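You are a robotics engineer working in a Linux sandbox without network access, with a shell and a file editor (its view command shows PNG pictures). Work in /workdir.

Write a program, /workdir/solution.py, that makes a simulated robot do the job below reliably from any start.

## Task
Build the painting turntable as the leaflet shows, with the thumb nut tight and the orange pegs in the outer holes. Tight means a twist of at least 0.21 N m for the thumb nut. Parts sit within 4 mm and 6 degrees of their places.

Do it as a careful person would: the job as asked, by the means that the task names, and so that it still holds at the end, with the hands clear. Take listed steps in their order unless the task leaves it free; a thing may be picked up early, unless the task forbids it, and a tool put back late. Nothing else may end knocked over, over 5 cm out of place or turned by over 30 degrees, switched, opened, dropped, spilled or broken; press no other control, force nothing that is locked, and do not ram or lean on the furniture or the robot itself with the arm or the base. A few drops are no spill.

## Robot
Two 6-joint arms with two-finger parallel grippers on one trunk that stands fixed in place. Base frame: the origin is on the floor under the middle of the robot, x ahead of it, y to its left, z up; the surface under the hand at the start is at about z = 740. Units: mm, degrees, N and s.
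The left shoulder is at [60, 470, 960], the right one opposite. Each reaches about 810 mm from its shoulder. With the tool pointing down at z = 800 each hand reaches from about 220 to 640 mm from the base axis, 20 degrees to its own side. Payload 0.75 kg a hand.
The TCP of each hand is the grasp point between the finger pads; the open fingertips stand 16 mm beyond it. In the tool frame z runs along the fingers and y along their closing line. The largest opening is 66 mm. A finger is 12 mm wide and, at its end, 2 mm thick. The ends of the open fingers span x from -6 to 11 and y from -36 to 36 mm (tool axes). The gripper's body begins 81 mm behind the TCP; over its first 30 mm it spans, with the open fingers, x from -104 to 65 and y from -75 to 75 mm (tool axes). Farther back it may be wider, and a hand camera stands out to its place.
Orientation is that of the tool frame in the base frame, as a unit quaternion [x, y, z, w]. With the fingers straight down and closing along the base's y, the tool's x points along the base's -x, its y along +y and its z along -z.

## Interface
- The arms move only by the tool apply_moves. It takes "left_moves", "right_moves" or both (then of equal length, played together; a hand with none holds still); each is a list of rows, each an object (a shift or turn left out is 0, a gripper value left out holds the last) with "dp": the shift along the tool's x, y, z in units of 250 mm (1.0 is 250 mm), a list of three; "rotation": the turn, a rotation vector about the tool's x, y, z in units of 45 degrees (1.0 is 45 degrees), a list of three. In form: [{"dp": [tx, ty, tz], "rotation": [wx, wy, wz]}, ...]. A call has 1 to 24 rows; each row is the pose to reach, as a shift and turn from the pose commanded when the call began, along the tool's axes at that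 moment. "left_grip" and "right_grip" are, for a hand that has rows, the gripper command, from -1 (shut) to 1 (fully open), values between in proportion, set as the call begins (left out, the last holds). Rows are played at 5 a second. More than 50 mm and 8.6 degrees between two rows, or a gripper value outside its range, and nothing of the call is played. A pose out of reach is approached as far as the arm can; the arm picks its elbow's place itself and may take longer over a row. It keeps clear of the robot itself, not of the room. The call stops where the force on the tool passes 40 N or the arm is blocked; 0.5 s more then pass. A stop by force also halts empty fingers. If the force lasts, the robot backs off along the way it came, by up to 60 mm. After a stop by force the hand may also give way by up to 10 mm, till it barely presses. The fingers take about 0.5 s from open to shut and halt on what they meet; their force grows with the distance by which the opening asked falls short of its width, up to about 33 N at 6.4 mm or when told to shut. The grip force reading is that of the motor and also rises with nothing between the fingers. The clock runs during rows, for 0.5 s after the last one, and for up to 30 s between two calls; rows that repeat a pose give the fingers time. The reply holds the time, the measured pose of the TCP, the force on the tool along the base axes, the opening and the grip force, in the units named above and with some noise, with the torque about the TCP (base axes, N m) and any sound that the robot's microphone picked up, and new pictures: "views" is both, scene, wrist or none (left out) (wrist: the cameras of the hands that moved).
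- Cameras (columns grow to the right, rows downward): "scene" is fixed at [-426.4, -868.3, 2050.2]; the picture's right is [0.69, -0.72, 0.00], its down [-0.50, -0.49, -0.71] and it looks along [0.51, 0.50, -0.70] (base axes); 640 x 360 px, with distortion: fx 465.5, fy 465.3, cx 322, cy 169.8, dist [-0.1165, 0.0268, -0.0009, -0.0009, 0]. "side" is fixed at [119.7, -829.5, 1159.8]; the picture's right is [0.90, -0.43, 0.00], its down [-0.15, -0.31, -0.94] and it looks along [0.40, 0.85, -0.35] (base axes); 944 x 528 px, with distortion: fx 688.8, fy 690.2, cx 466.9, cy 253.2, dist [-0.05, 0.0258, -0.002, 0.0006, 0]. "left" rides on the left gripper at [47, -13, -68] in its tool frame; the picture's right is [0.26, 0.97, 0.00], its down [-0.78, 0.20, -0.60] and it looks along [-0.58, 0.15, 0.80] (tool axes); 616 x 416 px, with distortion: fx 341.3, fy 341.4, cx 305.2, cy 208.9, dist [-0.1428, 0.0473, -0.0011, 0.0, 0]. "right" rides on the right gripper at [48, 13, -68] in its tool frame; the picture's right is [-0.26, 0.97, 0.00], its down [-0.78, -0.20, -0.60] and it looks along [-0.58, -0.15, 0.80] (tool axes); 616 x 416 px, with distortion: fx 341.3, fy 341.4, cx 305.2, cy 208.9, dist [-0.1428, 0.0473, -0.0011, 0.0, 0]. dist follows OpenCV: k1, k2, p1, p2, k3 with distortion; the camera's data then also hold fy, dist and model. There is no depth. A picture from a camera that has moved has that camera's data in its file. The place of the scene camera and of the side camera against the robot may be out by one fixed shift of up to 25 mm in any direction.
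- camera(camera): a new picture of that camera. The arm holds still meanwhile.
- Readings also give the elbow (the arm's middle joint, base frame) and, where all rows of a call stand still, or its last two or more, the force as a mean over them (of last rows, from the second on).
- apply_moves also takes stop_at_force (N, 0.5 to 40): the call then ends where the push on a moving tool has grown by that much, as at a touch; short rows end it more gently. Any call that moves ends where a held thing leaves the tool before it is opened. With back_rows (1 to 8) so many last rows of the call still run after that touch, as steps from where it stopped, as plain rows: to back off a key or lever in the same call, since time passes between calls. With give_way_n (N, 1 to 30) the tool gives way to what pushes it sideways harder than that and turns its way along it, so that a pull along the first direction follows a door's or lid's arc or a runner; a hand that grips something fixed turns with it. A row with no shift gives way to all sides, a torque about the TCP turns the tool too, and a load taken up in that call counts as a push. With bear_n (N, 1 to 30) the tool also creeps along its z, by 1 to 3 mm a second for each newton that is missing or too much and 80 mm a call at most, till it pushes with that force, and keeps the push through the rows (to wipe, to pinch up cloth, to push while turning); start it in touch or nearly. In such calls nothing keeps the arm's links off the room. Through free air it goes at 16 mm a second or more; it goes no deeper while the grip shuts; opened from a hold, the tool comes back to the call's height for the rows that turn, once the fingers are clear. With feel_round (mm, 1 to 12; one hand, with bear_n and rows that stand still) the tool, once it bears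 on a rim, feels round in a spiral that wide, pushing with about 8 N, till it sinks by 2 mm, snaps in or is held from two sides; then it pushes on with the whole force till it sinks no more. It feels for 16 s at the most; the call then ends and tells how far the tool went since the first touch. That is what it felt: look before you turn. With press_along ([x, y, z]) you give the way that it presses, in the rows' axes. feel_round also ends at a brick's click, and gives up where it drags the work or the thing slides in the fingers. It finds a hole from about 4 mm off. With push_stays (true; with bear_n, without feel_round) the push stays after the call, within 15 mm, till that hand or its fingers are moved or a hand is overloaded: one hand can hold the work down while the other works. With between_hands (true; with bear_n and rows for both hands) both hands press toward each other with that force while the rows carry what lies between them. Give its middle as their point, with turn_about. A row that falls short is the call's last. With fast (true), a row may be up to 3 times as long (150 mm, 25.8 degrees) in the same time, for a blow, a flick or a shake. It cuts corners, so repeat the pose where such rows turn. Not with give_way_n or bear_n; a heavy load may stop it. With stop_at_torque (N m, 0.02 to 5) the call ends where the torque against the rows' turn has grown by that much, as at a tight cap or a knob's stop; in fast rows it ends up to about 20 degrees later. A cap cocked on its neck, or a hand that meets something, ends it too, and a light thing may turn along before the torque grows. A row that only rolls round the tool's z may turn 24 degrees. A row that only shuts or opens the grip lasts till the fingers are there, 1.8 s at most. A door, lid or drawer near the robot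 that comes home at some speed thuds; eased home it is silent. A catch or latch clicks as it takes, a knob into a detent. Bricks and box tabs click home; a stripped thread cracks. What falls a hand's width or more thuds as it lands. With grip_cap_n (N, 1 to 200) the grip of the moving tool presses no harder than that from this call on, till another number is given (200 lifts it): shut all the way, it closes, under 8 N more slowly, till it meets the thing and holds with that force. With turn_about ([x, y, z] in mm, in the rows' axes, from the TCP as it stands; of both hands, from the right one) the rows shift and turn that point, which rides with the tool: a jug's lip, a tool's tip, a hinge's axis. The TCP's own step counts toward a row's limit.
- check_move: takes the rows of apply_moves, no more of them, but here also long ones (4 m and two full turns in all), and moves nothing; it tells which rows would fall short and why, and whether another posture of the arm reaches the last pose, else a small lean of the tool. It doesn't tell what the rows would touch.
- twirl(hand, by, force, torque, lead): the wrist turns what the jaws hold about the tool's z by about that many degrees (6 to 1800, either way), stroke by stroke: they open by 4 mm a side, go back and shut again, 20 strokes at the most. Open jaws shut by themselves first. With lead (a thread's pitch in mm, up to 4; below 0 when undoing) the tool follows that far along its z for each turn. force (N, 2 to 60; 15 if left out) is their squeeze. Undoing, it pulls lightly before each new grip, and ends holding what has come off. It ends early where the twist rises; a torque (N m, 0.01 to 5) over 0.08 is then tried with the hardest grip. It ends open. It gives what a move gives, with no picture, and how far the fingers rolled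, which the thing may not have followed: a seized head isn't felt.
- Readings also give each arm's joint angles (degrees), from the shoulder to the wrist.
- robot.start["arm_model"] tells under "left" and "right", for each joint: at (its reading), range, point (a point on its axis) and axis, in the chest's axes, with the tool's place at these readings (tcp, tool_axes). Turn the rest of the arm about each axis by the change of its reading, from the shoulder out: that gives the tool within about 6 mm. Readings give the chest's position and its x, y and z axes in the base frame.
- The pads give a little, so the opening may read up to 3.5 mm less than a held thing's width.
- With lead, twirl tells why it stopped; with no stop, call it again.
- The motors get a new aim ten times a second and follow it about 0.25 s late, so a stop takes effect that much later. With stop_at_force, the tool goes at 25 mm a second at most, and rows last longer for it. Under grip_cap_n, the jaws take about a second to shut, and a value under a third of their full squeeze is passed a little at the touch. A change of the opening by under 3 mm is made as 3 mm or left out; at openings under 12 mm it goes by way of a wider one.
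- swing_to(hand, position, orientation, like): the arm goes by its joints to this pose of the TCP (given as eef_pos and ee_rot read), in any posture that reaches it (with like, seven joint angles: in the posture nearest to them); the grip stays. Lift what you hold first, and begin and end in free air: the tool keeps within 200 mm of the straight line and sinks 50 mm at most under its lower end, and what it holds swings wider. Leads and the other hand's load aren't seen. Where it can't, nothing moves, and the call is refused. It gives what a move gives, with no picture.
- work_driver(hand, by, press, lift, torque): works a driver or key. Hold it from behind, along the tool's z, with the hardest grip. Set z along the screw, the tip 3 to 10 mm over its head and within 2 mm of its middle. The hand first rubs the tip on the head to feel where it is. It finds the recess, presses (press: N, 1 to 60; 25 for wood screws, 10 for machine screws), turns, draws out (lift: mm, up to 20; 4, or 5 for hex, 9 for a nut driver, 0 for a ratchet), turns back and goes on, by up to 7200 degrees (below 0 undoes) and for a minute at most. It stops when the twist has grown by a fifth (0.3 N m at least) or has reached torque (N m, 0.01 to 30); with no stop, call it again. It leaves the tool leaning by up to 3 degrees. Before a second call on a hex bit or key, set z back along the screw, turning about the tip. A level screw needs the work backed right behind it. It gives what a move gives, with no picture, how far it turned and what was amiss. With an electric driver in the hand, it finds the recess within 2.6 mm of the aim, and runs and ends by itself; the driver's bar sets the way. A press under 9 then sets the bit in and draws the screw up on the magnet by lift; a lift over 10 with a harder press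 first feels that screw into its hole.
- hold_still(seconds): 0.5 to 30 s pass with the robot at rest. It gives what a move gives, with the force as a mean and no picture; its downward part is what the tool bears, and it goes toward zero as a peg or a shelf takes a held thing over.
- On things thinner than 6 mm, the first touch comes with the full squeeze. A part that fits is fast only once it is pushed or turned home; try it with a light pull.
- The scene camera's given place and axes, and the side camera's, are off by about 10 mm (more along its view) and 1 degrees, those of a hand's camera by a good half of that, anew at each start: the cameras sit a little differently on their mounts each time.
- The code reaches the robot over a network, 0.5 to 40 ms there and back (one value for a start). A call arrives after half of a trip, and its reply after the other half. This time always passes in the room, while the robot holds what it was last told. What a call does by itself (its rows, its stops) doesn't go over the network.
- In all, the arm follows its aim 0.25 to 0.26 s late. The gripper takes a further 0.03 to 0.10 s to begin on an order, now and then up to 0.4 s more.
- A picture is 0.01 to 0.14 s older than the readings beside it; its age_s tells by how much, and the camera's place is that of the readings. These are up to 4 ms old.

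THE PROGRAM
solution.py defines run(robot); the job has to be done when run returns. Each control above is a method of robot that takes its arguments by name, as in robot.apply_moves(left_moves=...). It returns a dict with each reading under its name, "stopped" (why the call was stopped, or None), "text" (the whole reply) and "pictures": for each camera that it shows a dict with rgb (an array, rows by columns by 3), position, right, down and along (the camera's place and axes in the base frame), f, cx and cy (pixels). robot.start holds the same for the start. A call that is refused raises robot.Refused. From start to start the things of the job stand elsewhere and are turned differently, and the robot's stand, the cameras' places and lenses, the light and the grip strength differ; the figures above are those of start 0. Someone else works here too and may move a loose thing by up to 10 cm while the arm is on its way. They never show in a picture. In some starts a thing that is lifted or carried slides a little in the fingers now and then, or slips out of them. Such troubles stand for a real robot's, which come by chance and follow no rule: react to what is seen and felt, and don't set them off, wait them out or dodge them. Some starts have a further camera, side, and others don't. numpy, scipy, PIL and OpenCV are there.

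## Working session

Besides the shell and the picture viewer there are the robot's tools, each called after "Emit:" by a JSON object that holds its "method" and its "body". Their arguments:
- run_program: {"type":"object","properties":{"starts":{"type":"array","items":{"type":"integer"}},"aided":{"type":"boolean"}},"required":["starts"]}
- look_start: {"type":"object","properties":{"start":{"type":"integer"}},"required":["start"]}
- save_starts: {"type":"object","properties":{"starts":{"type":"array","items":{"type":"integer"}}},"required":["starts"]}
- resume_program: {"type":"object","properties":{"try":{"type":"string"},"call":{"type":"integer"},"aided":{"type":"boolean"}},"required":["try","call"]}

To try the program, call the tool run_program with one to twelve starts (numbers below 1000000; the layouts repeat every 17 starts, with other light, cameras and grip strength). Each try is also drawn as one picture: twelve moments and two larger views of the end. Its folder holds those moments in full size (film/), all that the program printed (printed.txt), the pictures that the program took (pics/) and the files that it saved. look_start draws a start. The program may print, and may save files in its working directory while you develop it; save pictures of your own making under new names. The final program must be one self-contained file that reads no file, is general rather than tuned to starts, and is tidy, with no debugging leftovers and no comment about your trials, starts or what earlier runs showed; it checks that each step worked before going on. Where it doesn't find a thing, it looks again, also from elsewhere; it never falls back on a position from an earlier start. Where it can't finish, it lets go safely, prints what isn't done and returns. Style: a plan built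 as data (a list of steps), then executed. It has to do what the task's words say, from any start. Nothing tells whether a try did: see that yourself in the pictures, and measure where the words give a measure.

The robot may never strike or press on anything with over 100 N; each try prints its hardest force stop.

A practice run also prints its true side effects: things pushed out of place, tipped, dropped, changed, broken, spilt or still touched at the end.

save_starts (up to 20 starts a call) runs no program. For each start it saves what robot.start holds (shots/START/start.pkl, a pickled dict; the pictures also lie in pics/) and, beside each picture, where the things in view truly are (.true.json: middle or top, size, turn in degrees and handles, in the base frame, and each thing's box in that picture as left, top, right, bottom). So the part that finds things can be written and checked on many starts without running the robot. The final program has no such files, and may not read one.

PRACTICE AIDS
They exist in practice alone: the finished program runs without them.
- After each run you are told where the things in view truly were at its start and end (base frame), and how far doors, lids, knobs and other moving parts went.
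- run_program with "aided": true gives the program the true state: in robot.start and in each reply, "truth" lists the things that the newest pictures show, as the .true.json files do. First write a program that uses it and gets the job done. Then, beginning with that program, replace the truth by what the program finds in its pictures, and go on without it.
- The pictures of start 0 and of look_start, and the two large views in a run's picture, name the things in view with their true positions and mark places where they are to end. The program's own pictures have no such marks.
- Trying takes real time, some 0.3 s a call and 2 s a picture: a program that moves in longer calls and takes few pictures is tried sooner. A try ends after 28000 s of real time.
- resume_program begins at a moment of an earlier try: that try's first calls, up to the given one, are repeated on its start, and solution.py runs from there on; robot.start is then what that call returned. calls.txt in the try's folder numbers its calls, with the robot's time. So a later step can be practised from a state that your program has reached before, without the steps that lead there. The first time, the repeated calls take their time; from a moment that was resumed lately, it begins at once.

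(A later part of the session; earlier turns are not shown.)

View /workdir/tmp/a.png

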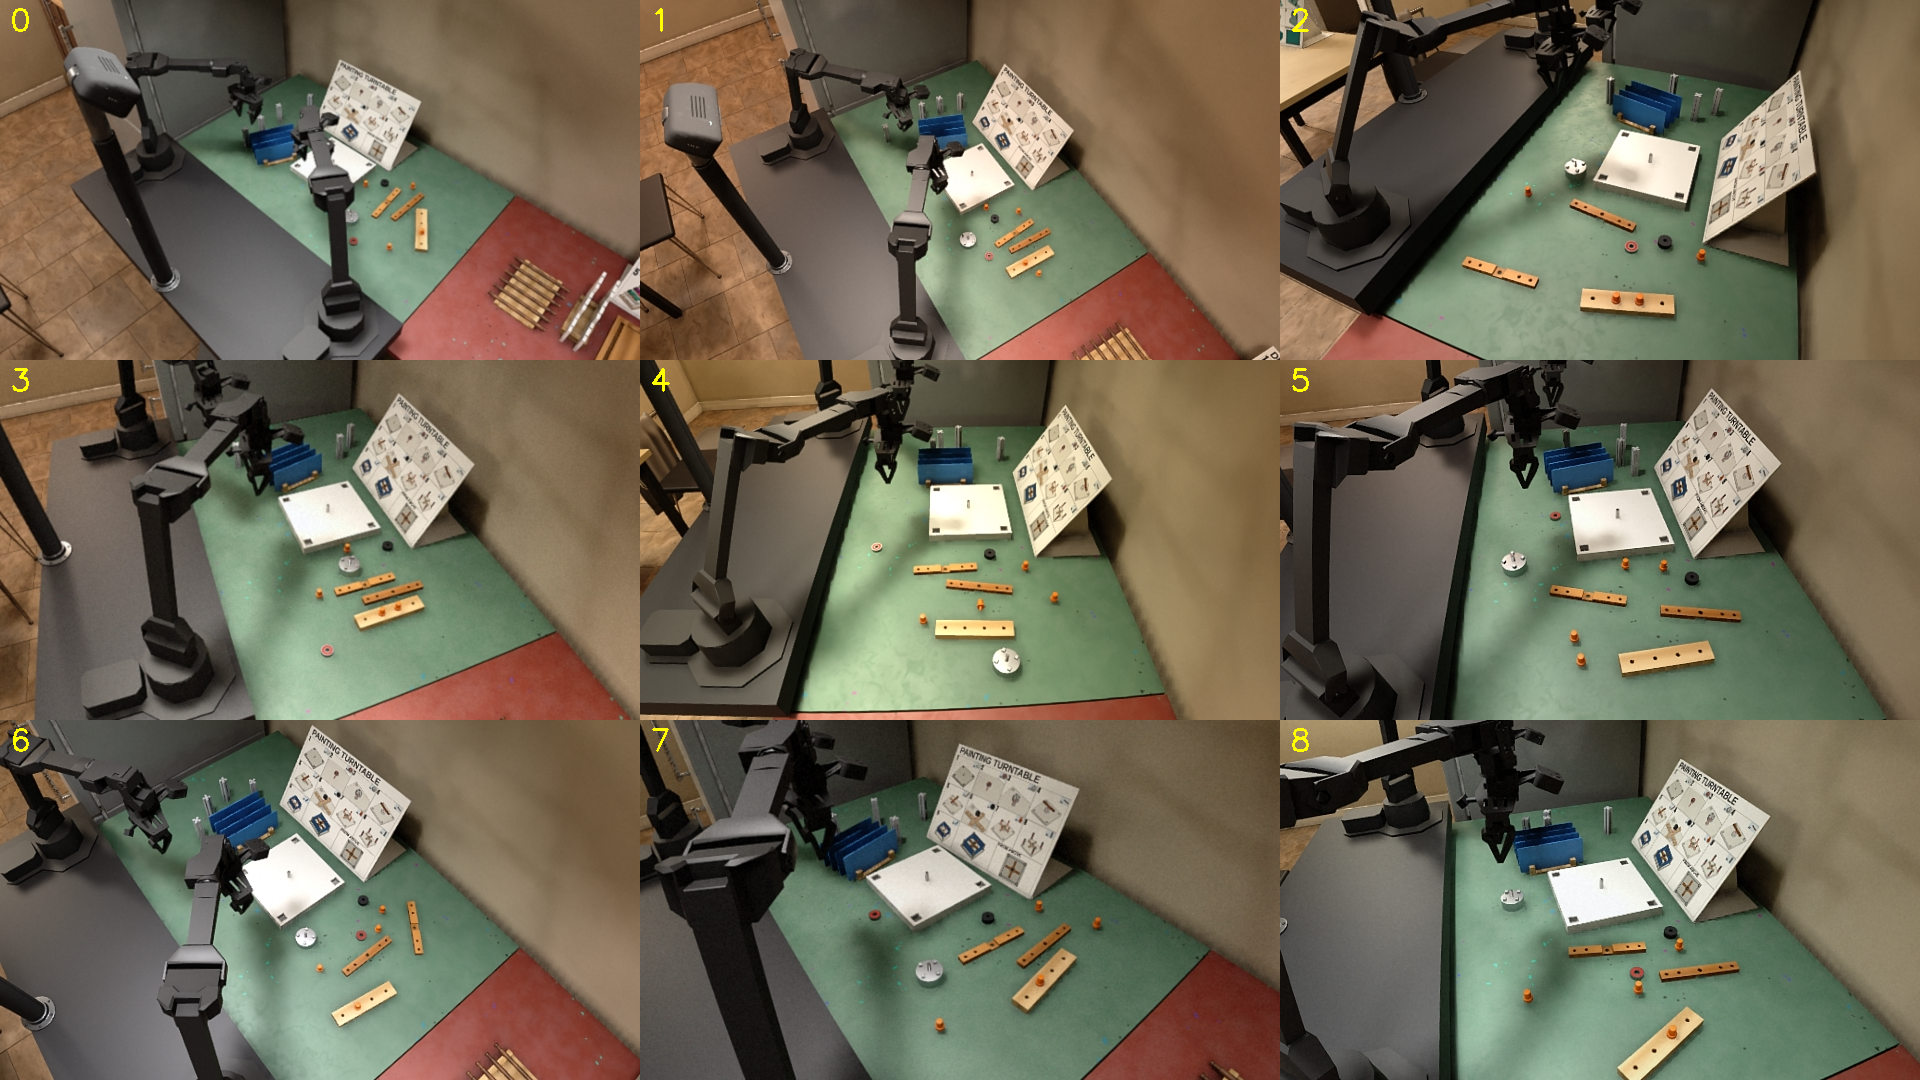

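View /workdir/tmp/b.png

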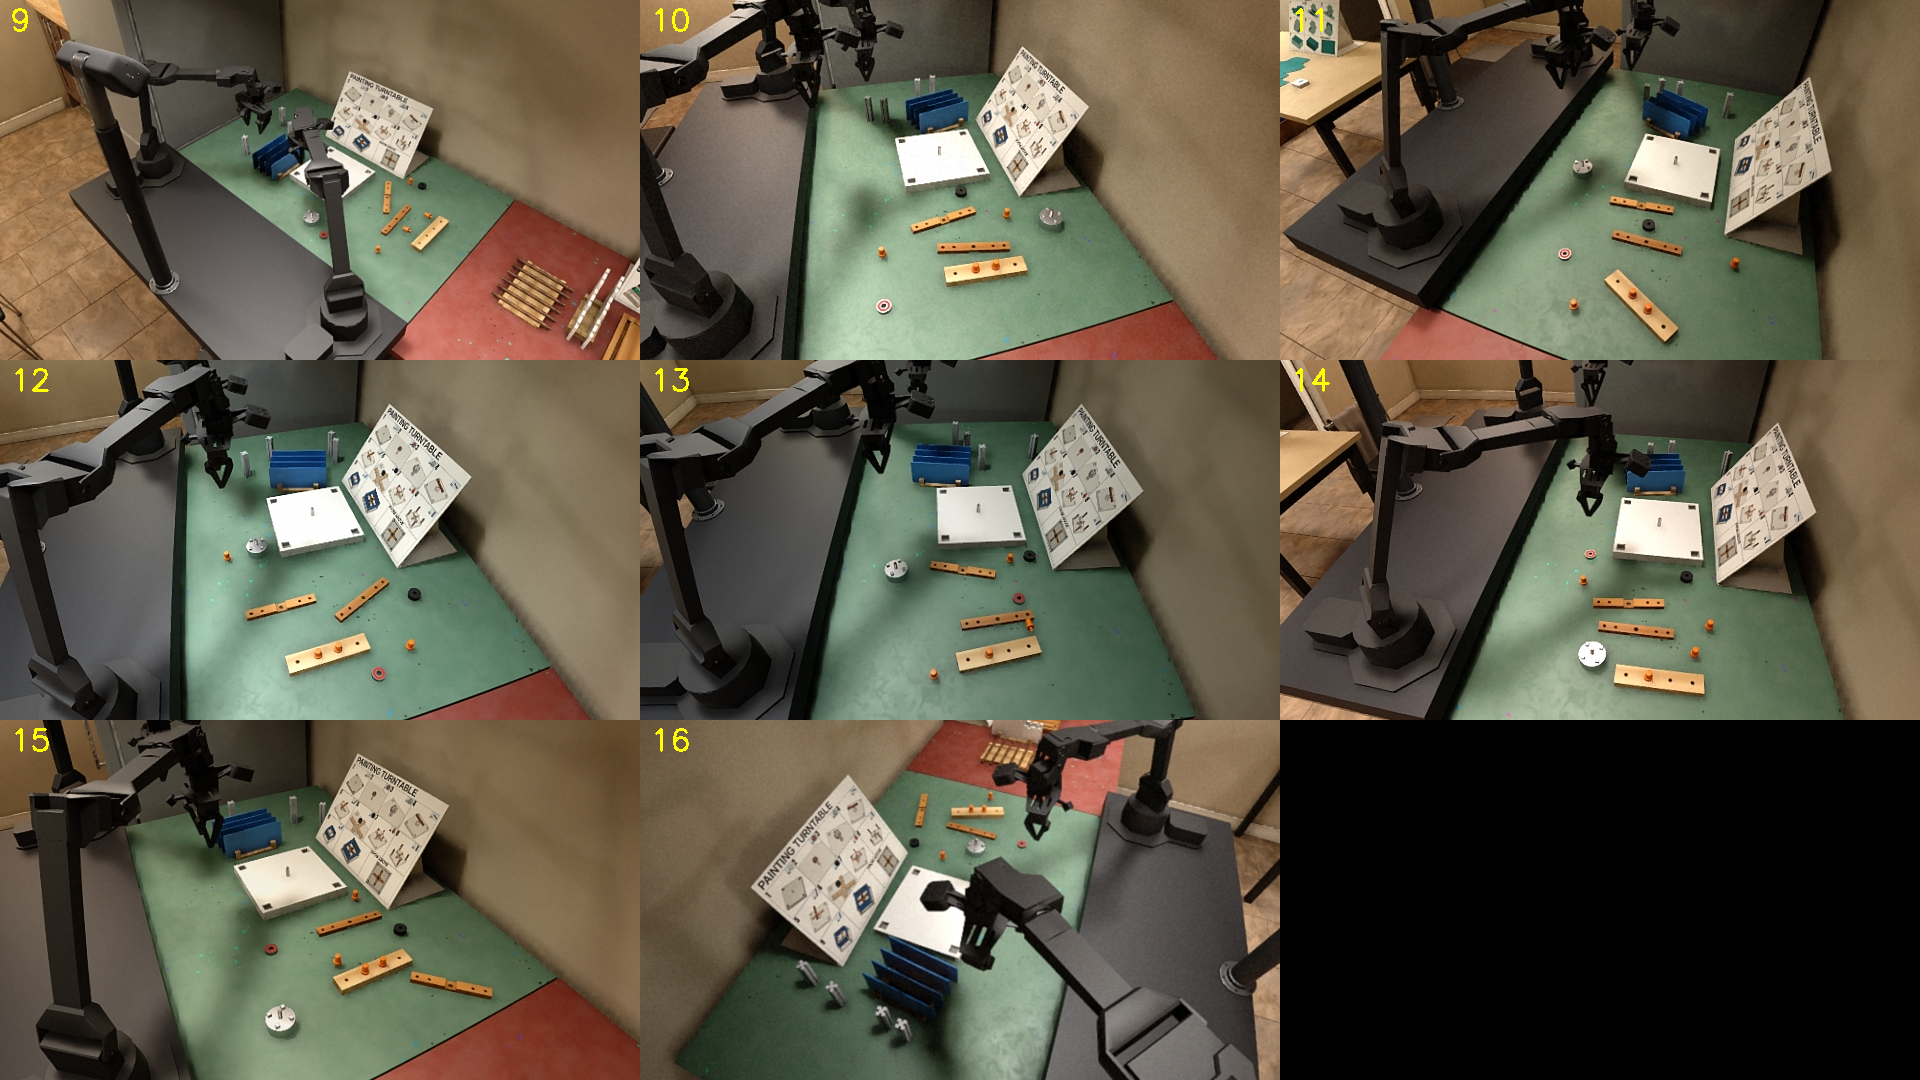

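```bash
cd /workdir; cat > solution.py <<'EOF'
import numpy as np, os, sys, time
from scipy.spatial.transform import Rotation as Rot
DOWN=np.diag([-1.,1,-1])
def run(robot):
    print(os.getcwd(), os.listdir('.'), os.path.exists('/workdir/shots'), sys.version, [a for a in dir(robot) if not a.startswith('_')])
    st={'r':robot.start}
    print(robot.start.get('truth'))
    def pose(h): 
        r=st['r']; return np.array(r[h+'_eef_pos']), Rot.from_quat(r[h+'_ee_rot']).as_matrix()
    def go(h,p,R,views='none'):
        p0,R0=pose(h)
        d=R0.T@(np.array(p)-p0); w=Rot.from_matrix(R0.T@R).as_rotvec(degrees=True)
        n=int(max(1,np.ceil(np.linalg.norm(d)/40),np.ceil(np.linalg.norm(w)/8)))
        rows=[{'dp':list(d*(i+1)/n/250),'rotation':list(w*(i+1)/n/45)} for i in range(n)]
        r=robot.apply_moves(**{h+'_moves':rows,'views':views}); st['r']=r
        p1,R1=pose(h)
        print(h,p,'err',np.round(p1-p,1),np.round(Rot.from_matrix(R1@R.T).as_rotvec(degrees=True),2),r['stopped'],r['time_s'],r[h+'_force'],r[h+'_joint angles'])
        return r
    Ry=lambda a:Rot.from_euler('y',a,degrees=True).as_matrix()
    Rz=lambda a:Rot.from_euler('z',a,degrees=True).as_matrix()
    r=go('right',[560,-60,1000],Ry(-10)@DOWN,'wrist')
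    print(r['text']); print(r.keys())
    go('right',[560,-60,1000],Ry(-10)@DOWN)
    go('right',[560,-60,1000],Ry(-10)@DOWN)
    for y in (-110,-30,50):
        go('right',[640,y,930],Ry(-5)@DOWN,'wrist')
        go('right',[610,y,850],Ry(-5)@DOWN,'wrist')
        go('right',[610,y,930],Ry(-5)@DOWN)
    go('right',[520,0,900],DOWN,'both')
    go('right',[400,-300,950],DOWN,'both')
EOF
```

```text
(no output)
```

Emit:
{"method": "run_program", "body": {"starts": [3], "aided": true}}

```text
start 3: the program ran to its end; ended at 13 s after 14 calls; force stops 0; side effects: none; picture: runs/003_start3/film.png
truly, at the start (base frame, mm): ball bearing middle [384.0, -469.0, 744.0], turned 37.0 degrees; turntable hub middle [537.0, -248.0, 764.0], turned -6.0 degrees; cross arm middle [554.0, -316.0, 746.0], turned -2.0 degrees; cross arm middle [610.0, -369.0, 746.0], turned -2.0 degrees; canvas peg middle [425.0, -310.0, 756.0], turned 44.0 degrees; grooved post middle [368.0, 333.0, 788.0], turned -104.0 degrees; splash panel middle [507.0, 270.0, 788.0], turned 15.0 degrees; canvas peg middle [548.0, -425.0, 763.0], turned -90.0 degrees; grooved post middle [584.0, 369.0, 788.0], turned -82.0 degrees; splash panel middle [517.0, 235.0, 788.0], turned 15.0 degrees; canvas peg middle [593.0, -426.0, 763.0], turned -90.0 degrees; grooved post middle [721.0, 258.0, 788.0], turned -94.0 degrees; splash panel middle [526.0, 201.0, 788.0], turned 15.0 degrees; canvas peg middle [558.0, -186.0, 756.0], turned 151.0 degrees; grooved post middle [785.0, 309.0, 788.0], turned -77.0 degrees; splash panel middle [536.0, 166.0, 788.0], turned 15.0 degrees
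truly, at the end (base frame, mm): ball bearing middle [384.0, -469.0, 744.0], turned 37.0 degrees; turntable hub middle [537.0, -248.0, 764.0], turned -6.0 degrees; cross arm middle [554.0, -316.0, 746.0], turned -2.0 degrees; cross arm middle [610.0, -369.0, 746.0], turned -2.0 degrees; canvas peg middle [425.0, -310.0, 756.0], turned 44.0 degrees; grooved post middle [368.0, 333.0, 788.0], turned -104.0 degrees; splash panel middle [507.0, 270.0, 788.0], turned 15.0 degrees; canvas peg middle [548.0, -425.0, 763.0], turned -90.0 degrees; grooved post middle [584.0, 369.0, 788.0], turned -82.0 degrees; splash panel middle [517.0, 235.0, 788.0], turned 15.0 degrees; canvas peg middle [593.0, -426.0, 763.0], turned -90.0 degrees; grooved post middle [721.0, 258.0, 788.0], turned -94.0 degrees; splash panel middle [526.0, 201.0, 788.0], turned 15.0 degrees; canvas peg middle [558.0, -186.0, 756.0], turned 151.0 degrees; grooved post middle [785.0, 309.0, 788.0], turned -77.0 degrees; splash panel middle [536.0, 166.0, 788.0], turned 15.0 degrees
rm is stretched; short by 14.0 mm and 0.0 degrees)
right joints allow a turn about the tool's z of: [130.0, -210.0]
chest position: [0.1, 0.2, 959.9]
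chest axes: [[1.0, 0.0, 0.0], [0.0, 1.0, 0.0], [0.0, 0.0, 1.0]]
dict_keys(['stopped', 'text', 'time_s', 'left_eef_pos', 'left_ee_rot', 'left_force', 'left_ft_torque', 'left_gripper_width', 'left_gripper_force', 'left_joint angles', 'left_elbow', 'right_eef_pos', 'right_ee_rot', 'right_force', 'right_ft_torque', 'right_gripper_width', 'right_gripper_force', 'right_joint angles', 'right_elbow', 'right hand out of reach, approached as far as the arm can', "right joints allow a turn about the tool's z of", 'chest position', 'chest axes', 'truth', 'pictures'])
right [560, -60, 1000] err [-80.6 -27.2  12.5] [ 0.12  3.46 -0.1 ] None 2.6 [-2.4, -2.4, 0.0] [43.9, 52.4, 0.0, 15.0, -4.6, 107.8, 42.4]
right [560, -60, 1000] err [-80.4 -27.3  10.8] [0.   3.58 0.  ] None 3.3 [-3.2, -2.3, 0.0] [43.9, 52.5, 0.0, 15.2, -4.6, 107.7, 42.3]
right [640, -110, 930] err [-156.3   21.1   67.5] [-0.92 -0.62 -0.04] None 4.1 [0.3, 0.6, -2.4] [43.5, 55.5, 0.0, 11.9, -4.7, 109.2, 41.9]
right [610, -110, 850] err [-112.4   18.2  134.4] [-0.56 -1.19 -0.25] None 4.8 [0.6, 0.4, -1.4] [42.4, 57.3, 0.0, 11.0, -4.8, 107.4, 41.0]
right [610, -110, 930] err [-110.2   17.7   51.4] [-0.24 -0.96  0.22] None 5.6 [0.0, 0.7, -1.0] [42.1, 57.4, 0.0, 11.4, -4.3, 106.9, 40.4]
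right [640, -30, 930] err [-139.9  -62.4   51.4] [-0.12 -0.96  0.22] None 6.3 [-0.2, 0.6, -0.3] [42.0, 57.3, 0.0, 11.6, -4.3, 106.7, 40.4]
right [610, -30, 850] err [-109.5  -62.6  135.4] [ 0.22 -1.42  0.24] None 7.1 [-1.5, -1.0, 0.6] [42.0, 56.1, 0.0, 13.1, -4.2, 105.8, 40.4]
right [610, -30, 930] err [-108.7  -61.7   57.5] [ 0.56 -1.77  0.25] None 7.8 [-2.1, -2.1, 0.7] [42.0, 55.6, 0.0, 13.8, -4.2, 105.1, 40.4]
right [640, 50, 930] err [-139.  -142.4   53.1] [ 0.33 -1.42  0.24] None 8.6 [-3.7, -2.9, -0.5] [42.0, 55.1, 0.0, 15.7, -4.2, 104.3, 40.5]
right [610, 50, 850] err [-108.8 -142.1  134. ] [ 0.45 -1.54  0.25] None 9.3 [-3.3, -2.8, -0.6] [42.0, 54.8, 0.0, 16.1, -4.1, 104.0, 40.5]
right [610, 50, 930] err [-108.8 -142.1   53.2] [ 0.33 -1.54  0.24] None 10.1 [-3.8, -3.8, 0.0] [42.0, 54.9, 0.0, 16.1, -4.1, 104.0, 40.5]
right [520, 0, 900] err [-17.7 -91.5  80.8] [ 0.34 -6.54  0.23] None 10.9 [-2.3, -1.8, 1.3] [42.0, 55.2, 0.0, 16.0, -4.1, 103.7, 40.5]
right [400, -300, 950] err [ 2.3  4.3 -4.2] [ 0.34  0.   -0.34] None 12.9 [4.4, 2.1, 0.1] [26.8, 8.2, 0.0, 101.8, 0.3, 69.9, 27.0]
```

```bash
cd /workdir; ls -R runs/003_start3; head -c 6000 runs/003_start3/printed.txt; cat runs/003_start3/calls.txt | cut -c1-300
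```

```text
runs/003_start3:
calls.txt
film
film.png
pics
printed.txt
solution.py

runs/003_start3/film:
00_0s.png
01_0s.png
02_6s.png
03_6s.png
04_6s.png
05_11s.png
06_11s.png
07_13s.png
08_13s.png
09_13s.png
10_13s.png
11_13s.png

runs/003_start3/pics:
000_left.json
000_left.png
000_right.json
000_right.png
000_scene.json
000_scene.png
000_side.json
000_side.png
001_right.json
001_right.png
004_right.json
004_right.png
005_right.json
005_right.png
008_right.json
008_right.png
009_right.json
009_right.png
011_right.json
011_right.png
012_right.json
012_right.png
014_right.json
014_right.png
014_scene.json
014_scene.png
015_right.json
015_right.png
015_scene.json
015_scene.png
/workdir/runs/003_start3 ['.link', 'solution.py', 'printed.txt', 'pics'] True 3.13.15 (main, Aug  5 2026, 12:25:43) [GCC 15.3.0] ['Refused', 'start']
[{'name': 'ball bearing', 'centre': [384.0, -469.0, 744.0], 'size': [30.0, 30.0, 9.0], 'yaw': 37.0, 'tilt': 0, 'foot_top_z': [740.0, 749.0]}, {'name': 'turntable hub', 'centre': [537.0, -248.0, 764.0], 'size': [58.0, 58.0, 48.0], 'yaw': -6.0, 'tilt': 0, 'foot_top_z': [740.0, 788.0]}, {'name': 'cross arm', 'centre': [554.0, -316.0, 746.0], 'size': [170.0, 22.0, 12.0], 'yaw': -2.0, 'tilt': 0, 'foot_top_z': [740.0, 752.0]}, {'name': 'cross arm', 'centre': [610.0, -369.0, 746.0], 'size': [170.0, 22.0, 12.0], 'yaw': -2.0, 'tilt': 180, 'foot_top_z': [740.0, 752.0]}, {'name': 'canvas peg', 'centre': [425.0, -310.0, 756.0], 'size': [18.0, 18.0, 33.0], 'yaw': 44.0, 'tilt': 0, 'foot_top_z': [740.0, 773.0]}, {'name': 'grooved post', 'centre': [368.0, 333.0, 788.0], 'size': [20.0, 20.0, 96.0], 'yaw': -104.0, 'tilt': 0, 'foot_top_z': [740.0, 836.0]}, {'name': 'splash panel', 'centre': [507.0, 270.0, 788.0], 'size': [188.0, 3.0, 80.0], 'yaw': 15.0, 'tilt': 0, 'foot_top_z':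 [748.0, 828.0]}, {'name': 'canvas peg', 'centre': [548.0, -425.0, 763.0], 'size': [18.0, 18.0, 33.0], 'yaw': -90.0, 'tilt': 0, 'foot_top_z': [747.0, 780.0]}, {'name': 'grooved post', 'centre': [584.0, 369.0, 788.0], 'size': [20.0, 20.0, 96.0], 'yaw': -82.0, 'tilt': 0, 'foot_top_z': [740.0, 836.0]}, {'name': 'splash panel', 'centre': [517.0, 235.0, 788.0], 'size': [188.0, 3.0, 80.0], 'yaw': 15.0, 'tilt': 0, 'foot_top_z': [748.0, 828.0]}, {'name': 'canvas peg', 'centre': [593.0, -426.0, 763.0], 'size': [18.0, 18.0, 33.0], 'yaw': -90.0, 'tilt': 0, 'foot_top_z': [747.0, 780.0]}, {'name': 'grooved post', 'centre': [721.0, 258.0, 788.0], 'size': [20.0, 20.0, 96.0], 'yaw': -94.0, 'tilt': 0, 'foot_top_z': [740.0, 836.0]}, {'name': 'splash panel', 'centre': [526.0, 201.0, 788.0], 'size': [188.0, 3.0, 80.0], 'yaw': 15.0, 'tilt': 0, 'foot_top_z': [748.0, 828.0]}, {'name': 'canvas peg', 'centre': [558.0, -186.0, 756.0], 'size': [18.0, 18.0, 33.0], 'yaw': 151.0, 'tilt': 0, 'foot_top_z': [740.0, 773.0]}, {'name': 'grooved post', 'centre': [785.0, 309.0, 788.0], 'size': [20.0, 20.0, 96.0], 'yaw': -77.0, 'tilt': 0, 'foot_top_z': [740.0, 836.0]}, {'name': 'splash panel', 'centre': [536.0, 166.0, 788.0], 'size': [188.0, 3.0, 80.0], 'yaw': 15.0, 'tilt': 0, 'foot_top_z': [748.0, 828.0]}]
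right [560, -60, 1000] err [-82.1 -26.9   8.5] [-0.23  4.16 -0.02] None 1.8 [-3.0, -1.9, -1.4] [43.9, 52.7, 0.0, 15.1, -4.3, 108.1, 42.4]
time_s: 1.8
left_eef_pos: [274.8, 89.6, 1061.7]
left_ee_rot: [0.002, 1.0, 0.006, -0.004]
left_force: [2.1, -2.5, 2.6]
left_ft_torque: [0.15, 0.02, -0.01]
left_gripper_width: 66.0
left_gripper_force: 0.0
left_joint angles: [60.6, 16.3, 0.0, 67.9, 0.0, 96.6, 60.3]
left_elbow: [129.0, 347.0, 1231.1]
right_eef_pos: [477.9, -86.9, 1008.5]
right_ee_rot: [0.0, 0.999, -0.002, 0.051]
right_force: [-3.0, -1.9, -1.4]
right_ft_torque: [0.07, -0.04, 0.02]
right_gripper_width: 66.0
right_gripper_force: 0.0
right_joint angles: [43.9, 52.7, 0.0, 15.1, -4.3, 108.1, 42.4]
right_elbow: [257.9, -279.1, 1094.2]
right hand out of reach, approached as far as the arm can: row 5 (row 5: the arm is stretched; short by 14.0 mm and 0.0 degrees)
right joints allow a turn about the tool's z of: [130.0, -210.0]
chest position: [0.1, 0.2, 959.9]
chest axes: [[1.0, 0.0, 0.0], [0.0, 1.0, 0.0], [0.0, 0.0, 1.0]]
dict_keys(['stopped', 'text', 'time_s', 'left_eef_pos', 'left_ee_rot', 'left_force', 'left_ft_torque', 'left_gripper_width', 'left_gripper_force', 'left_joint angles', 'left_elbow', 'right_eef_pos', 'right_ee_rot', 'right_force', 'right_ft_torque', 'right_gripper_width', 'right_gripper_force', 'right_joint angles', 'right_elbow', 'right hand out of reach, approached as far as the arm can', "right joints allow a turn about the tool's z of", 'chest position', 'chest axes', 'truth', 'pictures'])
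right [560, -60, 1000] err [-80.6 -27.2  12.5] [ 0.12  3.46 -0.1 ] None 2.6 [-2.4, -2.4, 0.0] [43.9, 52.4, 0.0, 15.0, -4.6, 107.8, 42.4]
right [560, -60, 1000] err [-80.4 -27.3  10.8] [0.   3.58 0.  ] None 3.3 [-3.2, -2.3, 0.0] [43.9, 52.5, 0.0, 15.2, -4.6, 107.7, 42.3]
right [640, -110, 930] err [-156.3   21.1   67.5] [-0.92 -0.62 -0.04] None 4.1 [0.3, 0.6, -2.4] [43.5, 55.5, 0.0, 11.9, -4.7, 109.2, 41.9]
right [610, -110, 850] err [-112.4   18.2  134.4] [-0.56 -1.19 -0.25] None 4.8 [0.6, 0.4, -1.4] [42.4, 57.3, 0.0, 11.0, -4.8, 107.4, 41.0]
right [610, -110, 930] err [-110.2   17.7   51.4] [-0.24 -0.96  0.22] None 5.6 [0.0, 0.7, -1.0] [42.1, 57.4, 0.0, 11.4, -4.3, 106.9, 40.4]
right [640, -30, 930] err [-139.9  -62.4   51.4] [-0.12 -0.96  0.22] None 6.3 [-0.2, 0.6, -0.3] [42.0, 57.3, 0.0, 11.6, -4.3, 106.7, 40.4]
right [610, -30, 850] err [-109.5  -62.6  135.4] [ 0.22 -1.42  0.24] None 7.1 [-1.5, -1.0, 0.6] [42.0, 56.1, 0.0, 13.1, -4.2, 105.8, 40.4]
right [610, -30, 930] err [-108.7  -61.7   57.5] [ 0.56 -1.77  0.25] None 7.8 [-2.1, -2.1, 0.7] [42.0, 55.6, 0.0, 13.8, -4.2, 105.1, 40.4]
right [640, 50, 930] err [-139.  -142.4   53.1] [ 0.33 -1.42  0.24] None 8.6 [-3.7, -2.9, -0.5] [42.0, 55.1, 0.0, 15.7, -4.2, 104.3, 40.5]
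right [610, 50, 850] err [-108.8 -142.1  134. ] [ 0.45 -1.54  0.25] None 9.3 [-3.3, -2.8, -0.6] [42.0, 54.8, 0.0, 16.1, -4.1, 104.0, 40.5]
right [610, 50, 930] err [-108.8 -142.1   53.2] [ 0.33 -1.54  0.24] None 10.1 [-3.8, -3.8, 0.0] [42.0, 54.9, 0.0, 16.1, -4.1, 104.0, 40.5]
right [520, 0, 900] err [-17.7 -91.5  80.8] [ 0.34 -6.54  0.23] None 10.9 [-2.3, -1.8, 1.3] [42.0, 55.2, 0.0, 16.0, -4.1, 103.7, 40.5]
right [400, -300, 950] err [ 2.3  4.3 -4.2] [ 0.34  0.   -0.34] None 12.9 [4.4, 2.1, 0.1] [26.8, 8.2, 0.0, 101.8, 0.3, 69.9, 27.0]
1 1.8 s apply_moves
2 2.6 s apply_moves
3 3.3 s apply_moves
4 4.1 s apply_moves
5 4.8 s apply_moves
6 5.6 s apply_moves
7 6.3 s apply_moves
8 7.1 s apply_moves
9 7.8 s apply_moves
10 8.6 s apply_moves
11 9.3 s apply_moves
12 10.1 s apply_moves
13 10.9 s apply_moves
14 12.9 s apply_moves
```

View /workdir/runs/003_start3/film.png

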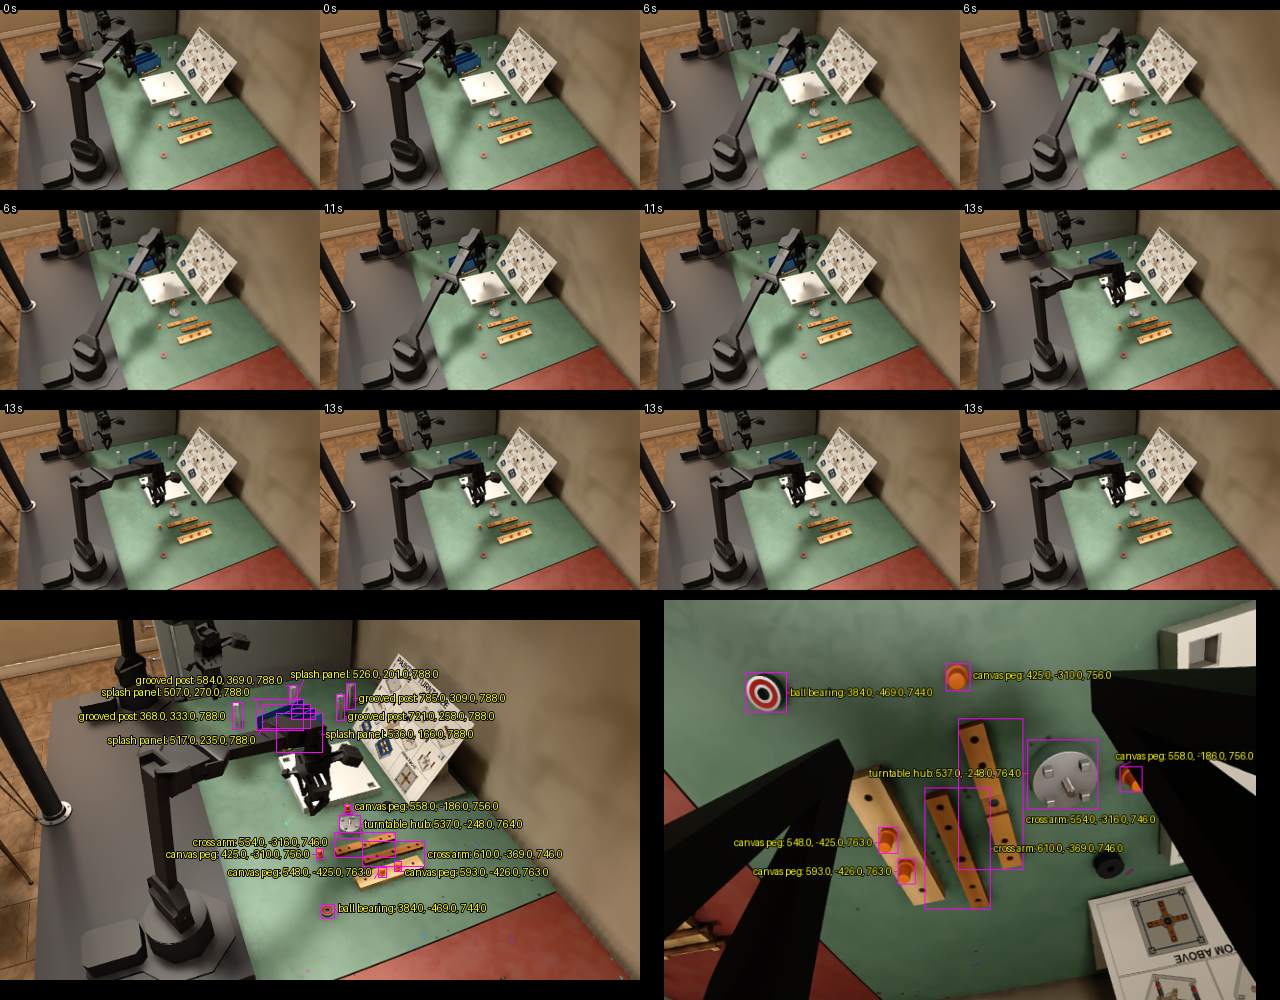

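```bash
mkdir -p /workdir/dev; cd /workdir; cat > dev/kin.py <<'EOF'
import numpy as np
from scipy.spatial.transform import Rotation as Rot
def rx(a): return Rot.from_euler('x',a,degrees=True).as_matrix()
def ry(a): return Rot.from_euler('y',a,degrees=True).as_matrix()
def rz(a): return Rot.from_euler('z',a,degrees=True).as_matrix()
DOWN=np.diag([-1.,1,-1])
SH={'left':np.array([60,470,960.]),'right':np.array([60,-470,960.])}
SG={'left':-1,'right':1}
L1=np.hypot(300,60); A0=np.degrees(np.arctan2(60,300)); L2=300.; L3=200.
def fk(h,q):
    q1,q2,_,q4,q5,q6,q7=q; s=SG[h]
    R=rz(s*q1)@ry(q2)
    e=SH[h]+R@np.array([60,0,300.])
    R=R@ry(q4)
    w=e+R@np.array([0,0,L2])
    R=R@rz(s*q5)@ry(q6)@rz(s*q7)
    return w+R[:,2]*L3,R,e,w
def orient(h,p,tilt,roll=0,swing=0):
    d=np.array(p[:2])-SH[h][:2]; az=np.degrees(np.arctan2(d[1],d[0]))+swing
    return rz(az)@ry(-tilt)@DOWN@rz(roll)
EOF
python3 - <<'EOF'
import sys,pickle; sys.path.insert(0,'/workdir/dev')
from kin import *
for s in range(5):
    d=pickle.load(open(f'/workdir/shots/{s}/start.pkl','rb'))
    for h in ('left','right'):
        p,R,e,w=fk(h,d[h+'_joint angles'])
        print(h,np.round(p-d[h+'_eef_pos'],1),np.round(Rot.from_matrix(R@Rot.from_quat(d[h+'_ee_rot']).as_matrix().T).as_rotvec(degrees=True),2),np.round(e-d[h+'_elbow'],1), d['arm_model'][h]['point'][1], d['chest position'])
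p,R,e,w=fk('right',[43.9, 52.7, 0.0, 15.1, -4.3, 108.1, 42.4]); print(p,Rot.from_matrix(R).as_quat(),[477.9, -86.9, 1008.5])
import cv2
for s in range(17):
    d=pickle.load(open(f'/workdir/shots/{s}/start.pkl','rb'))
    print(s,d['left_eef_pos'],d['right_eef_pos'],[ (c,np.round(p['position']),p['f'],p['cx']) for c,p in d['pictures'].items() if c in('scene','side')],d['pictures']['left']['f'],d['pictures']['right']['f'],d['pictures']['right']['dist'])
EOF
```

```text
left [ 0.4  0.3 -0.6] [ 0.13  0.14 -0.  ] [ 1.  -0.6  0.1] [60.0, 470.0, 0.0] [-0.2, -0.1, 960.1]
right [ 0.5  0.6 -0.3] [-0.   -0.01  0.06] [ 0.2  0.6 -0.3] [60.0, -470.0, 0.0] [-0.2, -0.1, 960.1]
left [ 0.2 -0.3 -0.6] [0.09 0.06 0.03] [ 0.6 -0.6  0. ] [60.0, 470.0, 0.0] [-0.0, -0.0, 960.0]
right [ 0.1 -0.1 -0.8] [-0.02  0.16  0.07] [ 0.7  0.4 -0.5] [60.0, -470.0, 0.0] [-0.0, -0.0, 960.0]
left [ 0.3 -0.2  0.1] [-0.    0.12  0.02] [0.4 0.  0.3] [60.0, 470.0, 0.0] [0.0, 0.1, 960.0]
right [ 0.5 -0.  -1.2] [-0.04  0.02 -0.04] [ 0.4  0.2 -0.5] [60.0, -470.0, 0.0] [0.0, 0.1, 960.0]
left [-0.1 -0.6 -0.4] [-0.02 -0.01 -0.07] [-0.5 -0.5  0.2] [60.0, 470.0, 0.0] [0.1, 0.2, 959.9]
right [ 0.6  0.1 -0.7] [-0.01  0.11 -0.03] [ 0.3  0.4 -0.1] [60.0, -470.0, 0.0] [0.1, 0.2, 959.9]
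left [ 0.3 -0.4 -0.3] [ 0.13  0.12 -0.08] [ 0.5 -0.4 -0.5] [60.0, 470.0, 0.0] [-0.2, -0.0, 960.1]
right [ 0.3  0.1 -0.4] [-0.02  0.11  0.07] [-0.2 -0.3  0.3] [60.0, -470.0, 0.0] [-0.2, -0.0, 960.1]
[ 478.33501259  -87.20887497 1008.4276379 ] [-1.49717624e-04  9.98740082e-01 -1.24763150e-03  5.01664229e-02] [477.9, -86.9, 1008.5]
0 [340.9, 241.5, 1011.7] [337.3, -101.4, 1019.6] [('scene', array([-426., -868., 2050.]), 465.5, 322.0), ('side', array([ 120., -830., 1160.]), 688.8, 466.9)] 341.3 341.3 [-0.1428  0.0473 -0.0011  0.      0.    ]
1 [366.4, 199.1, 1016.2] [341.1, -88.0, 1013.2] [('scene', array([  -3., -872., 2241.]), 465.5, 322.0), ('side', array([  61.,  720., 1208.]), 671.9, 466.9)] 341.3 341.3 [-0.1428  0.0473 -0.0011  0.      0.    ]
2 [342.4, 238.8, 991.4] [348.2, -54.0, 1005.2] [('scene', array([ 694., -745., 1421.]), 371.3, 322.0), ('side', array([ 125., -768., 1268.]), 527.5, 466.9)] 341.3 341.3 [-0.1428  0.0473 -0.0011  0.      0.    ]
3 [274.7, 89.8, 1061.8] [322.7, -142.6, 1033.3] [('scene', array([  145., -1028.,  1717.]), 465.5, 322.0), ('side', array([  43.,  707., 1293.]), 681.1, 466.9)] 341.3 341.3 [-0.1428  0.0473 -0.0011  0.      0.    ]
4 [371.5, 189.1, 1014.7] [348.0, -50.6, 957.8] [('scene', array([ 488., -843., 1480.]), 358.7, 322.0), ('side', array([-337.,  954., 1392.]), 695.7, 466.9)] 341.3 341.3 [-0.1428  0.0473 -0.0011  0.      0.    ]
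5 [421.8, 267.2, 1000.9] [345.1, -67.5, 987.7] [('scene', array([ 385., -743., 1412.]), 382.1, 322.0), ('side', array([  13.,  764., 1218.]), 695.7, 466.9)] 341.3 341.3 [-0.1428  0.0473 -0.0011  0.      0.    ]
6 [270.8, 101.2, 1060.5] [328.8, -126.1, 1004.9] [('scene', array([ 145., -678., 1978.]), 465.5, 322.0), ('side', array([  87., -831., 1170.]), 678.9, 466.9)] 341.3 341.3 [-0.1428  0.0473 -0.0011  0.      0.    ]
7 [346.4, 233.9, 1001.8] [280.0, -70.5, 1053.2] [('scene', array([ 135., -698., 1437.]), 405.3, 322.0), ('side', array([ -180., -1440.,  1489.]), 695.7, 466.9)] 341.3 341.3 [-0.1428  0.0473 -0.0011  0.      0.    ]
8 [360.0, 210.9, 1005.2] [327.0, -131.0, 1018.1] [('scene', array([ 312., -745., 1349.]), 379.5, 322.0), ('side', array([  46.,  705., 1091.]), 695.7, 466.9)] 341.3 341.3 [-0.1428  0.0473 -0.0011  0.      0.    ]
9 [313.3, 163.4, 1052.8] [347.2, -59.2, 984.8] [('scene', array([-478., -916., 1976.]), 465.5, 322.0), ('side', array([  27.,  805., 1185.]), 695.7, 466.9)] 341.3 341.3 [-0.1428  0.0473 -0.0011  0.      0.    ]
10 [380.4, 171.8, 990.5] [266.6, -110.0, 1070.3] [('scene', array([ 375., -843., 1421.]), 364.7, 322.0), ('side', array([  -22., -1545.,  1542.]), 695.7, 466.9)] 341.3 341.3 [-0.1428  0.0473 -0.0011  0.      0.    ]
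11 [379.9, 171.4, 997.8] [280.0, -69.7, 1039.0] [('scene', array([ 609., -770., 1426.]), 350.4, 322.0), ('side', array([ -23.,  686., 1180.]), 695.7, 466.9)] 341.3 341.3 [-0.1428  0.0473 -0.0011  0.      0.    ]
12 [321.0, 146.9, 1017.9] [338.0, -99.7, 1038.2] [('scene', array([ 383., -755., 1467.]), 346.7, 322.0), ('side', array([  -58., -1104.,  1266.]), 695.7, 466.9)] 341.3 341.3 [-0.1428  0.0473 -0.0011  0.      0.    ]
13 [397.1, 262.7, 1012.3] [336.0, -106.5, 1047.5] [('scene', array([ 443., -727., 1453.]), 339.9, 322.0), ('side', array([  -92., -1053.,  1235.]), 695.7, 466.9)] 341.3 341.3 [-0.1428  0.0473 -0.0011  0.      0.    ]
14 [346.6, 233.9, 1057.0] [396.3, -126.8, 958.7] [('scene', array([ 525., -750., 1458.]), 353.6, 322.0), ('side', array([   9.,  732., 1183.]), 695.7, 466.9)] 341.3 341.3 [-0.1428  0.0473 -0.0011  0.      0.    ]
15 [307.0, 175.1, 1071.9] [340.9, -89.9, 1012.6] [('scene', array([ 200., -872., 1450.]), 417.2, 322.0), ('side', array([ -37.,  721., 1282.]), 695.7, 466.9)] 341.3 341.3 [-0.1428  0.0473 -0.0011  0.      0.    ]
16 [353.9, 220.6, 1002.5] [337.0, -103.6, 1036.0] [('scene', array([ 267.,  538., 1594.]), 373.0, 322.0), ('side', array([ 267., -975., 1097.]), 695.7, 466.9)] 341.3 341.3 [-0.1428  0.0473 -0.0011  0.      0.    ]
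```

View /workdir/runs/003_start3/pics/012_right.png

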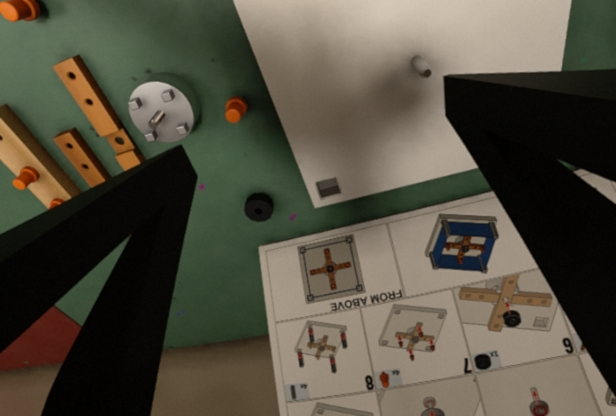

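```bash
cd /workdir; cat > dev/probe.py <<'EOF'
import numpy as np, pickle, sys
from kin import *
np.set_printoptions(suppress=True,precision=2,linewidth=200)
def rv(R): return Rot.from_matrix(R).as_rotvec(degrees=True)
class P:
    def __init__(s,robot):
        s.robot=robot; s.r=robot.start; s.log=[]
        s.cmd={h:s.pose(h) for h in('left','right')}
    def pose(s,h): return np.array(s.r[h+'_eef_pos']),Rot.from_quat(s.r[h+'_ee_rot']).as_matrix()
    def call(s,name,**kw):
        r=getattr(s.robot,name)(**kw)
        if 'left_eef_pos' in r: s.r=r
        s.log.append((name,kw,r,dict(s.cmd)))
        return r
    def save(s): pickle.dump((s.robot.start,s.log),open('log.pkl','wb'))
    def go(s,h,p,R=None,views='none',step=40,hold=0,quiet=False,**kw):
        p=np.array(p,float)
        if R is None: R=s.cmd[h][1]
        while True:
            p0,R0=s.cmd[h]
            d=R0.T@(p-p0); w=rv(R0.T@R)
            n=int(max(1,np.ceil(np.linalg.norm(d)/step),np.ceil(np.linalg.norm(w)/8)))
            m=min(n,24-hold)
            rows=[{'dp':list(d*(i+1)/n/250),'rotation':list(w*(i+1)/n/45)} for i in range(m)]
            rows+=[rows[-1]]*hold
            s.cmd[h]=(p0+R0@d*m/n,R0@Rot.from_rotvec(w*m/n,degrees=True).as_matrix())
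            r=s.call('apply_moves',**{h+'_moves':rows,'views':views if m==n else 'none'},**kw)
            bad=r['stopped'] or any('out of reach' in k for k in r)
            if m==n or bad: break
        p1,R1=s.pose(h)
        if not quiet or bad: print(len(s.log),h,p,'err',p1-p,rv(R1@R.T),r['stopped'],r['time_s'],'F',r[h+'_force'],r[h+'_joint angles'],r[h+'_gripper_width'],[(k,r[k]) for k in r if 'reach' in k or 'sound' in k])
        if bad: s.cmd[h]=(p1,R1)
        return r
    def grip(s,h,w,views='none',**kw):
        r=s.call('apply_moves',**{h+'_moves':[{}],h+'_grip':float(np.clip(w/33-1,-1,1)),'views':views},**kw)
        print(len(s.log),h,'grip',w,r[h+'_gripper_width'],r[h+'_gripper_force'],r['time_s'],r['stopped']); return r
    def cam(s,c): return s.call('camera',camera=c)
EOF
cat > solution.py <<'EOF'
import sys; sys.path.insert(0,'/workdir/dev')
from probe import *
def run(robot):
    b=P(robot); h='right'
    try:
        b.go('left',[250,350,1000],orient('left',[250,350],0))
        for w in (66,50,36,24,12,0): b.grip(h,w,'wrist')
        b.grip(h,66)
        # small moves
        p=np.array([520,-80,900.]); R=orient(h,p,30)
        b.go(h,p,R,'wrist')
        for ax in range(3):
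            for k in (1,2,3,4,6,8,7,6,5,4,2,0,-2,-4,0):
                b.go(h,p+np.eye(3)[ax]*k,R)
        for y,z,x in ((-80,870,620),(10,870,590),(-80,940,660),(10,940,620),(-70,1000,670),(20,1000,620)):
            p=np.array([x,y,z]); 
            b.go(h,p,rz(20)@ry(-35)@DOWN,'wrist')
        r=b.cam('side'); print(r.keys(), r['text'])
    finally: b.save()
EOF
```

```text
(no output)
```

Emit:
{"method": "run_program", "body": {"starts": [3]}}

```text
start 3: the program ran to its end; ended at 50 s after 61 calls; force stops 0; side effects: none; picture: runs/004_start3/film.png
truly, at the start (base frame, mm): ball bearing middle [384.0, -469.0, 744.0], turned 37.0 degrees; turntable hub middle [537.0, -248.0, 764.0], turned -6.0 degrees; cross arm middle [554.0, -316.0, 746.0], turned -2.0 degrees; cross arm middle [610.0, -369.0, 746.0], turned -2.0 degrees; canvas peg middle [425.0, -310.0, 756.0], turned 44.0 degrees; grooved post middle [368.0, 333.0, 788.0], turned -104.0 degrees; splash panel middle [507.0, 270.0, 788.0], turned 15.0 degrees; canvas peg middle [548.0, -425.0, 763.0], turned -90.0 degrees; grooved post middle [584.0, 369.0, 788.0], turned -82.0 degrees; splash panel middle [517.0, 235.0, 788.0], turned 15.0 degrees; canvas peg middle [593.0, -426.0, 763.0], turned -90.0 degrees; grooved post middle [721.0, 258.0, 788.0], turned -94.0 degrees; splash panel middle [526.0, 201.0, 788.0], turned 15.0 degrees; canvas peg middle [558.0, -186.0, 756.0], turned 151.0 degrees; grooved post middle [785.0, 309.0, 788.0], turned -77.0 degrees; splash panel middle [536.0, 166.0, 788.0], turned 15.0 degrees
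truly, at the end (base frame, mm): ball bearing middle [384.0, -469.0, 744.0], turned 37.0 degrees; turntable hub middle [537.0, -248.0, 764.0], turned -6.0 degrees; cross arm middle [554.0, -316.0, 746.0], turned -2.0 degrees; cross arm middle [610.0, -369.0, 746.0], turned -2.0 degrees; canvas peg middle [425.0, -310.0, 756.0], turned 44.0 degrees; grooved post middle [368.0, 333.0, 788.0], turned -104.0 degrees; splash panel middle [507.0, 270.0, 788.0], turned 15.0 degrees; canvas peg middle [548.0, -425.0, 763.0], turned -90.0 degrees; grooved post middle [584.0, 369.0, 788.0], turned -82.0 degrees; splash panel middle [517.0, 235.0, 788.0], turned 15.0 degrees; canvas peg middle [593.0, -426.0, 763.0], turned -90.0 degrees; grooved post middle [721.0, 258.0, 788.0], turned -94.0 degrees; splash panel middle [526.0, 201.0, 788.0], turned 15.0 degrees; canvas peg middle [558.0, -186.0, 756.0], turned 151.0 degrees; grooved post middle [785.0, 309.0, 788.0], turned -77.0 degrees; splash panel middle [536.0, 166.0, 788.0], turned 15.0 degrees
.0, 73.7, 0.5, 42.1, -0.3] 66.0 []
50 right [520. -80. 902.] err [ 0.  -1.1 -6.5] [-0.41  1.13 -0.09] None 41.3 F [3.1, 3.3, -0.5] [40.1, 35.5, 0.0, 73.7, 0.5, 41.9, -0.3] 66.0 []
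51 right [520. -80. 900.] err [ 0.4 -0.7 -4.7] [-0.18  0.83 -0.06] None 42.1 F [3.6, 2.3, -0.4] [40.1, 35.5, 0.0, 73.9, 0.5, 41.5, -0.3] 66.0 []
52 right [520. -80. 898.] err [ 0.9 -0.2 -2.5] [-0.14  0.72 -0.07] None 42.8 F [3.6, 2.0, 0.7] [40.1, 35.5, 0.0, 73.9, 0.5, 41.3, -0.3] 66.0 []
53 right [520. -80. 896.] err [ 0.3 -0.5 -2.1] [-0.14  0.72 -0.07] None 43.6 F [3.7, 2.9, -0.1] [40.1, 35.5, 0.0, 74.3, 0.5, 40.8, -0.2] 66.0 []
54 right [520. -80. 900.] err [ 0.  -0.7 -6.3] [-0.14  0.72 -0.07] None 44.3 F [2.0, 1.9, -1.0] [40.1, 35.5, 0.0, 74.3, 0.5, 40.9, -0.3] 66.0 []
55 right [620. -80. 870.] err [-2.4  1.1 -0.9] [0.17 0.52 0.25] None 45.6 F [-8.5, -7.0, -0.1] [37.8, 53.8, 0.0, 46.9, -13.3, 46.8, 23.9] 66.0 []
56 right [590.  10. 870.] err [  4.9 -17.2  20.4] [ 0.84 -0.58  0.28] None 46.8 F [-2.9, -3.2, 4.7] [44.6, 69.2, 0.0, 12.8, -14.8, 65.3, 26.8] 66.0 [('right hand out of reach, approached as far as the arm can', 'row 3 (row 3: joint 2 at its end (1 is at the shoulder); short by 22.0 mm and 0.0 degrees)')]
57 right [660. -80. 940.] err [-47.3  49.9 -57.8] [-0.    0.15 -0.55] None 47.6 F [0.5, 0.1, 0.0] [42.0, 70.5, 0.0, 11.4, -13.8, 65.9, 24.5] 66.0 [('right hand out of reach, approached as far as the arm can', 'row 1 (row 1: joint 2 at its end (1 is at the shoulder); short by 11.0 mm and 0.0 degrees)')]
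58 right [620.  10. 940.] err [ -9.5 -40.1 -65. ] [-0.57  0.9  -0.32] None 48.4 F [0.5, 0.4, -1.1] [42.1, 70.9, 0.0, 11.6, -13.7, 66.2, 24.4] 66.0 [('right hand out of reach, approached as far as the arm can', 'row 1 (row 1: joint 2 at its end (1 is at the shoulder); short by 33.0 mm and 0.0 degrees)')]
59 right [ 670.  -70. 1000.] err [ -59.6   39.1 -125.7] [-0.77  1.23  0.11] None 49.1 F [0.2, 0.9, -3.7] [42.0, 70.9, 0.0, 11.6, -13.1, 66.5, 23.6] 66.0 [('right hand out of reach, approached as far as the arm can', 'row 1 (row 1: joint 2 at its end (1 is at the shoulder); short by 25.0 mm and 0.0 degrees)')]
60 right [ 620.   20. 1000.] err [  -9.8  -51.2 -123.9] [-0.77  1.23  0.11] None 49.9 F [0.7, 0.3, -2.9] [42.0, 70.8, 0.0, 11.5, -13.1, 66.7, 23.6] 66.0 [('right hand out of reach, approached as far as the arm can', 'row 1 (row 1: joint 2 at its end (1 is at the shoulder); short by 31.0 mm and 0.0 degrees)')]
dict_keys(['stopped', 'text', 'taken', 'pictures']) taken
```

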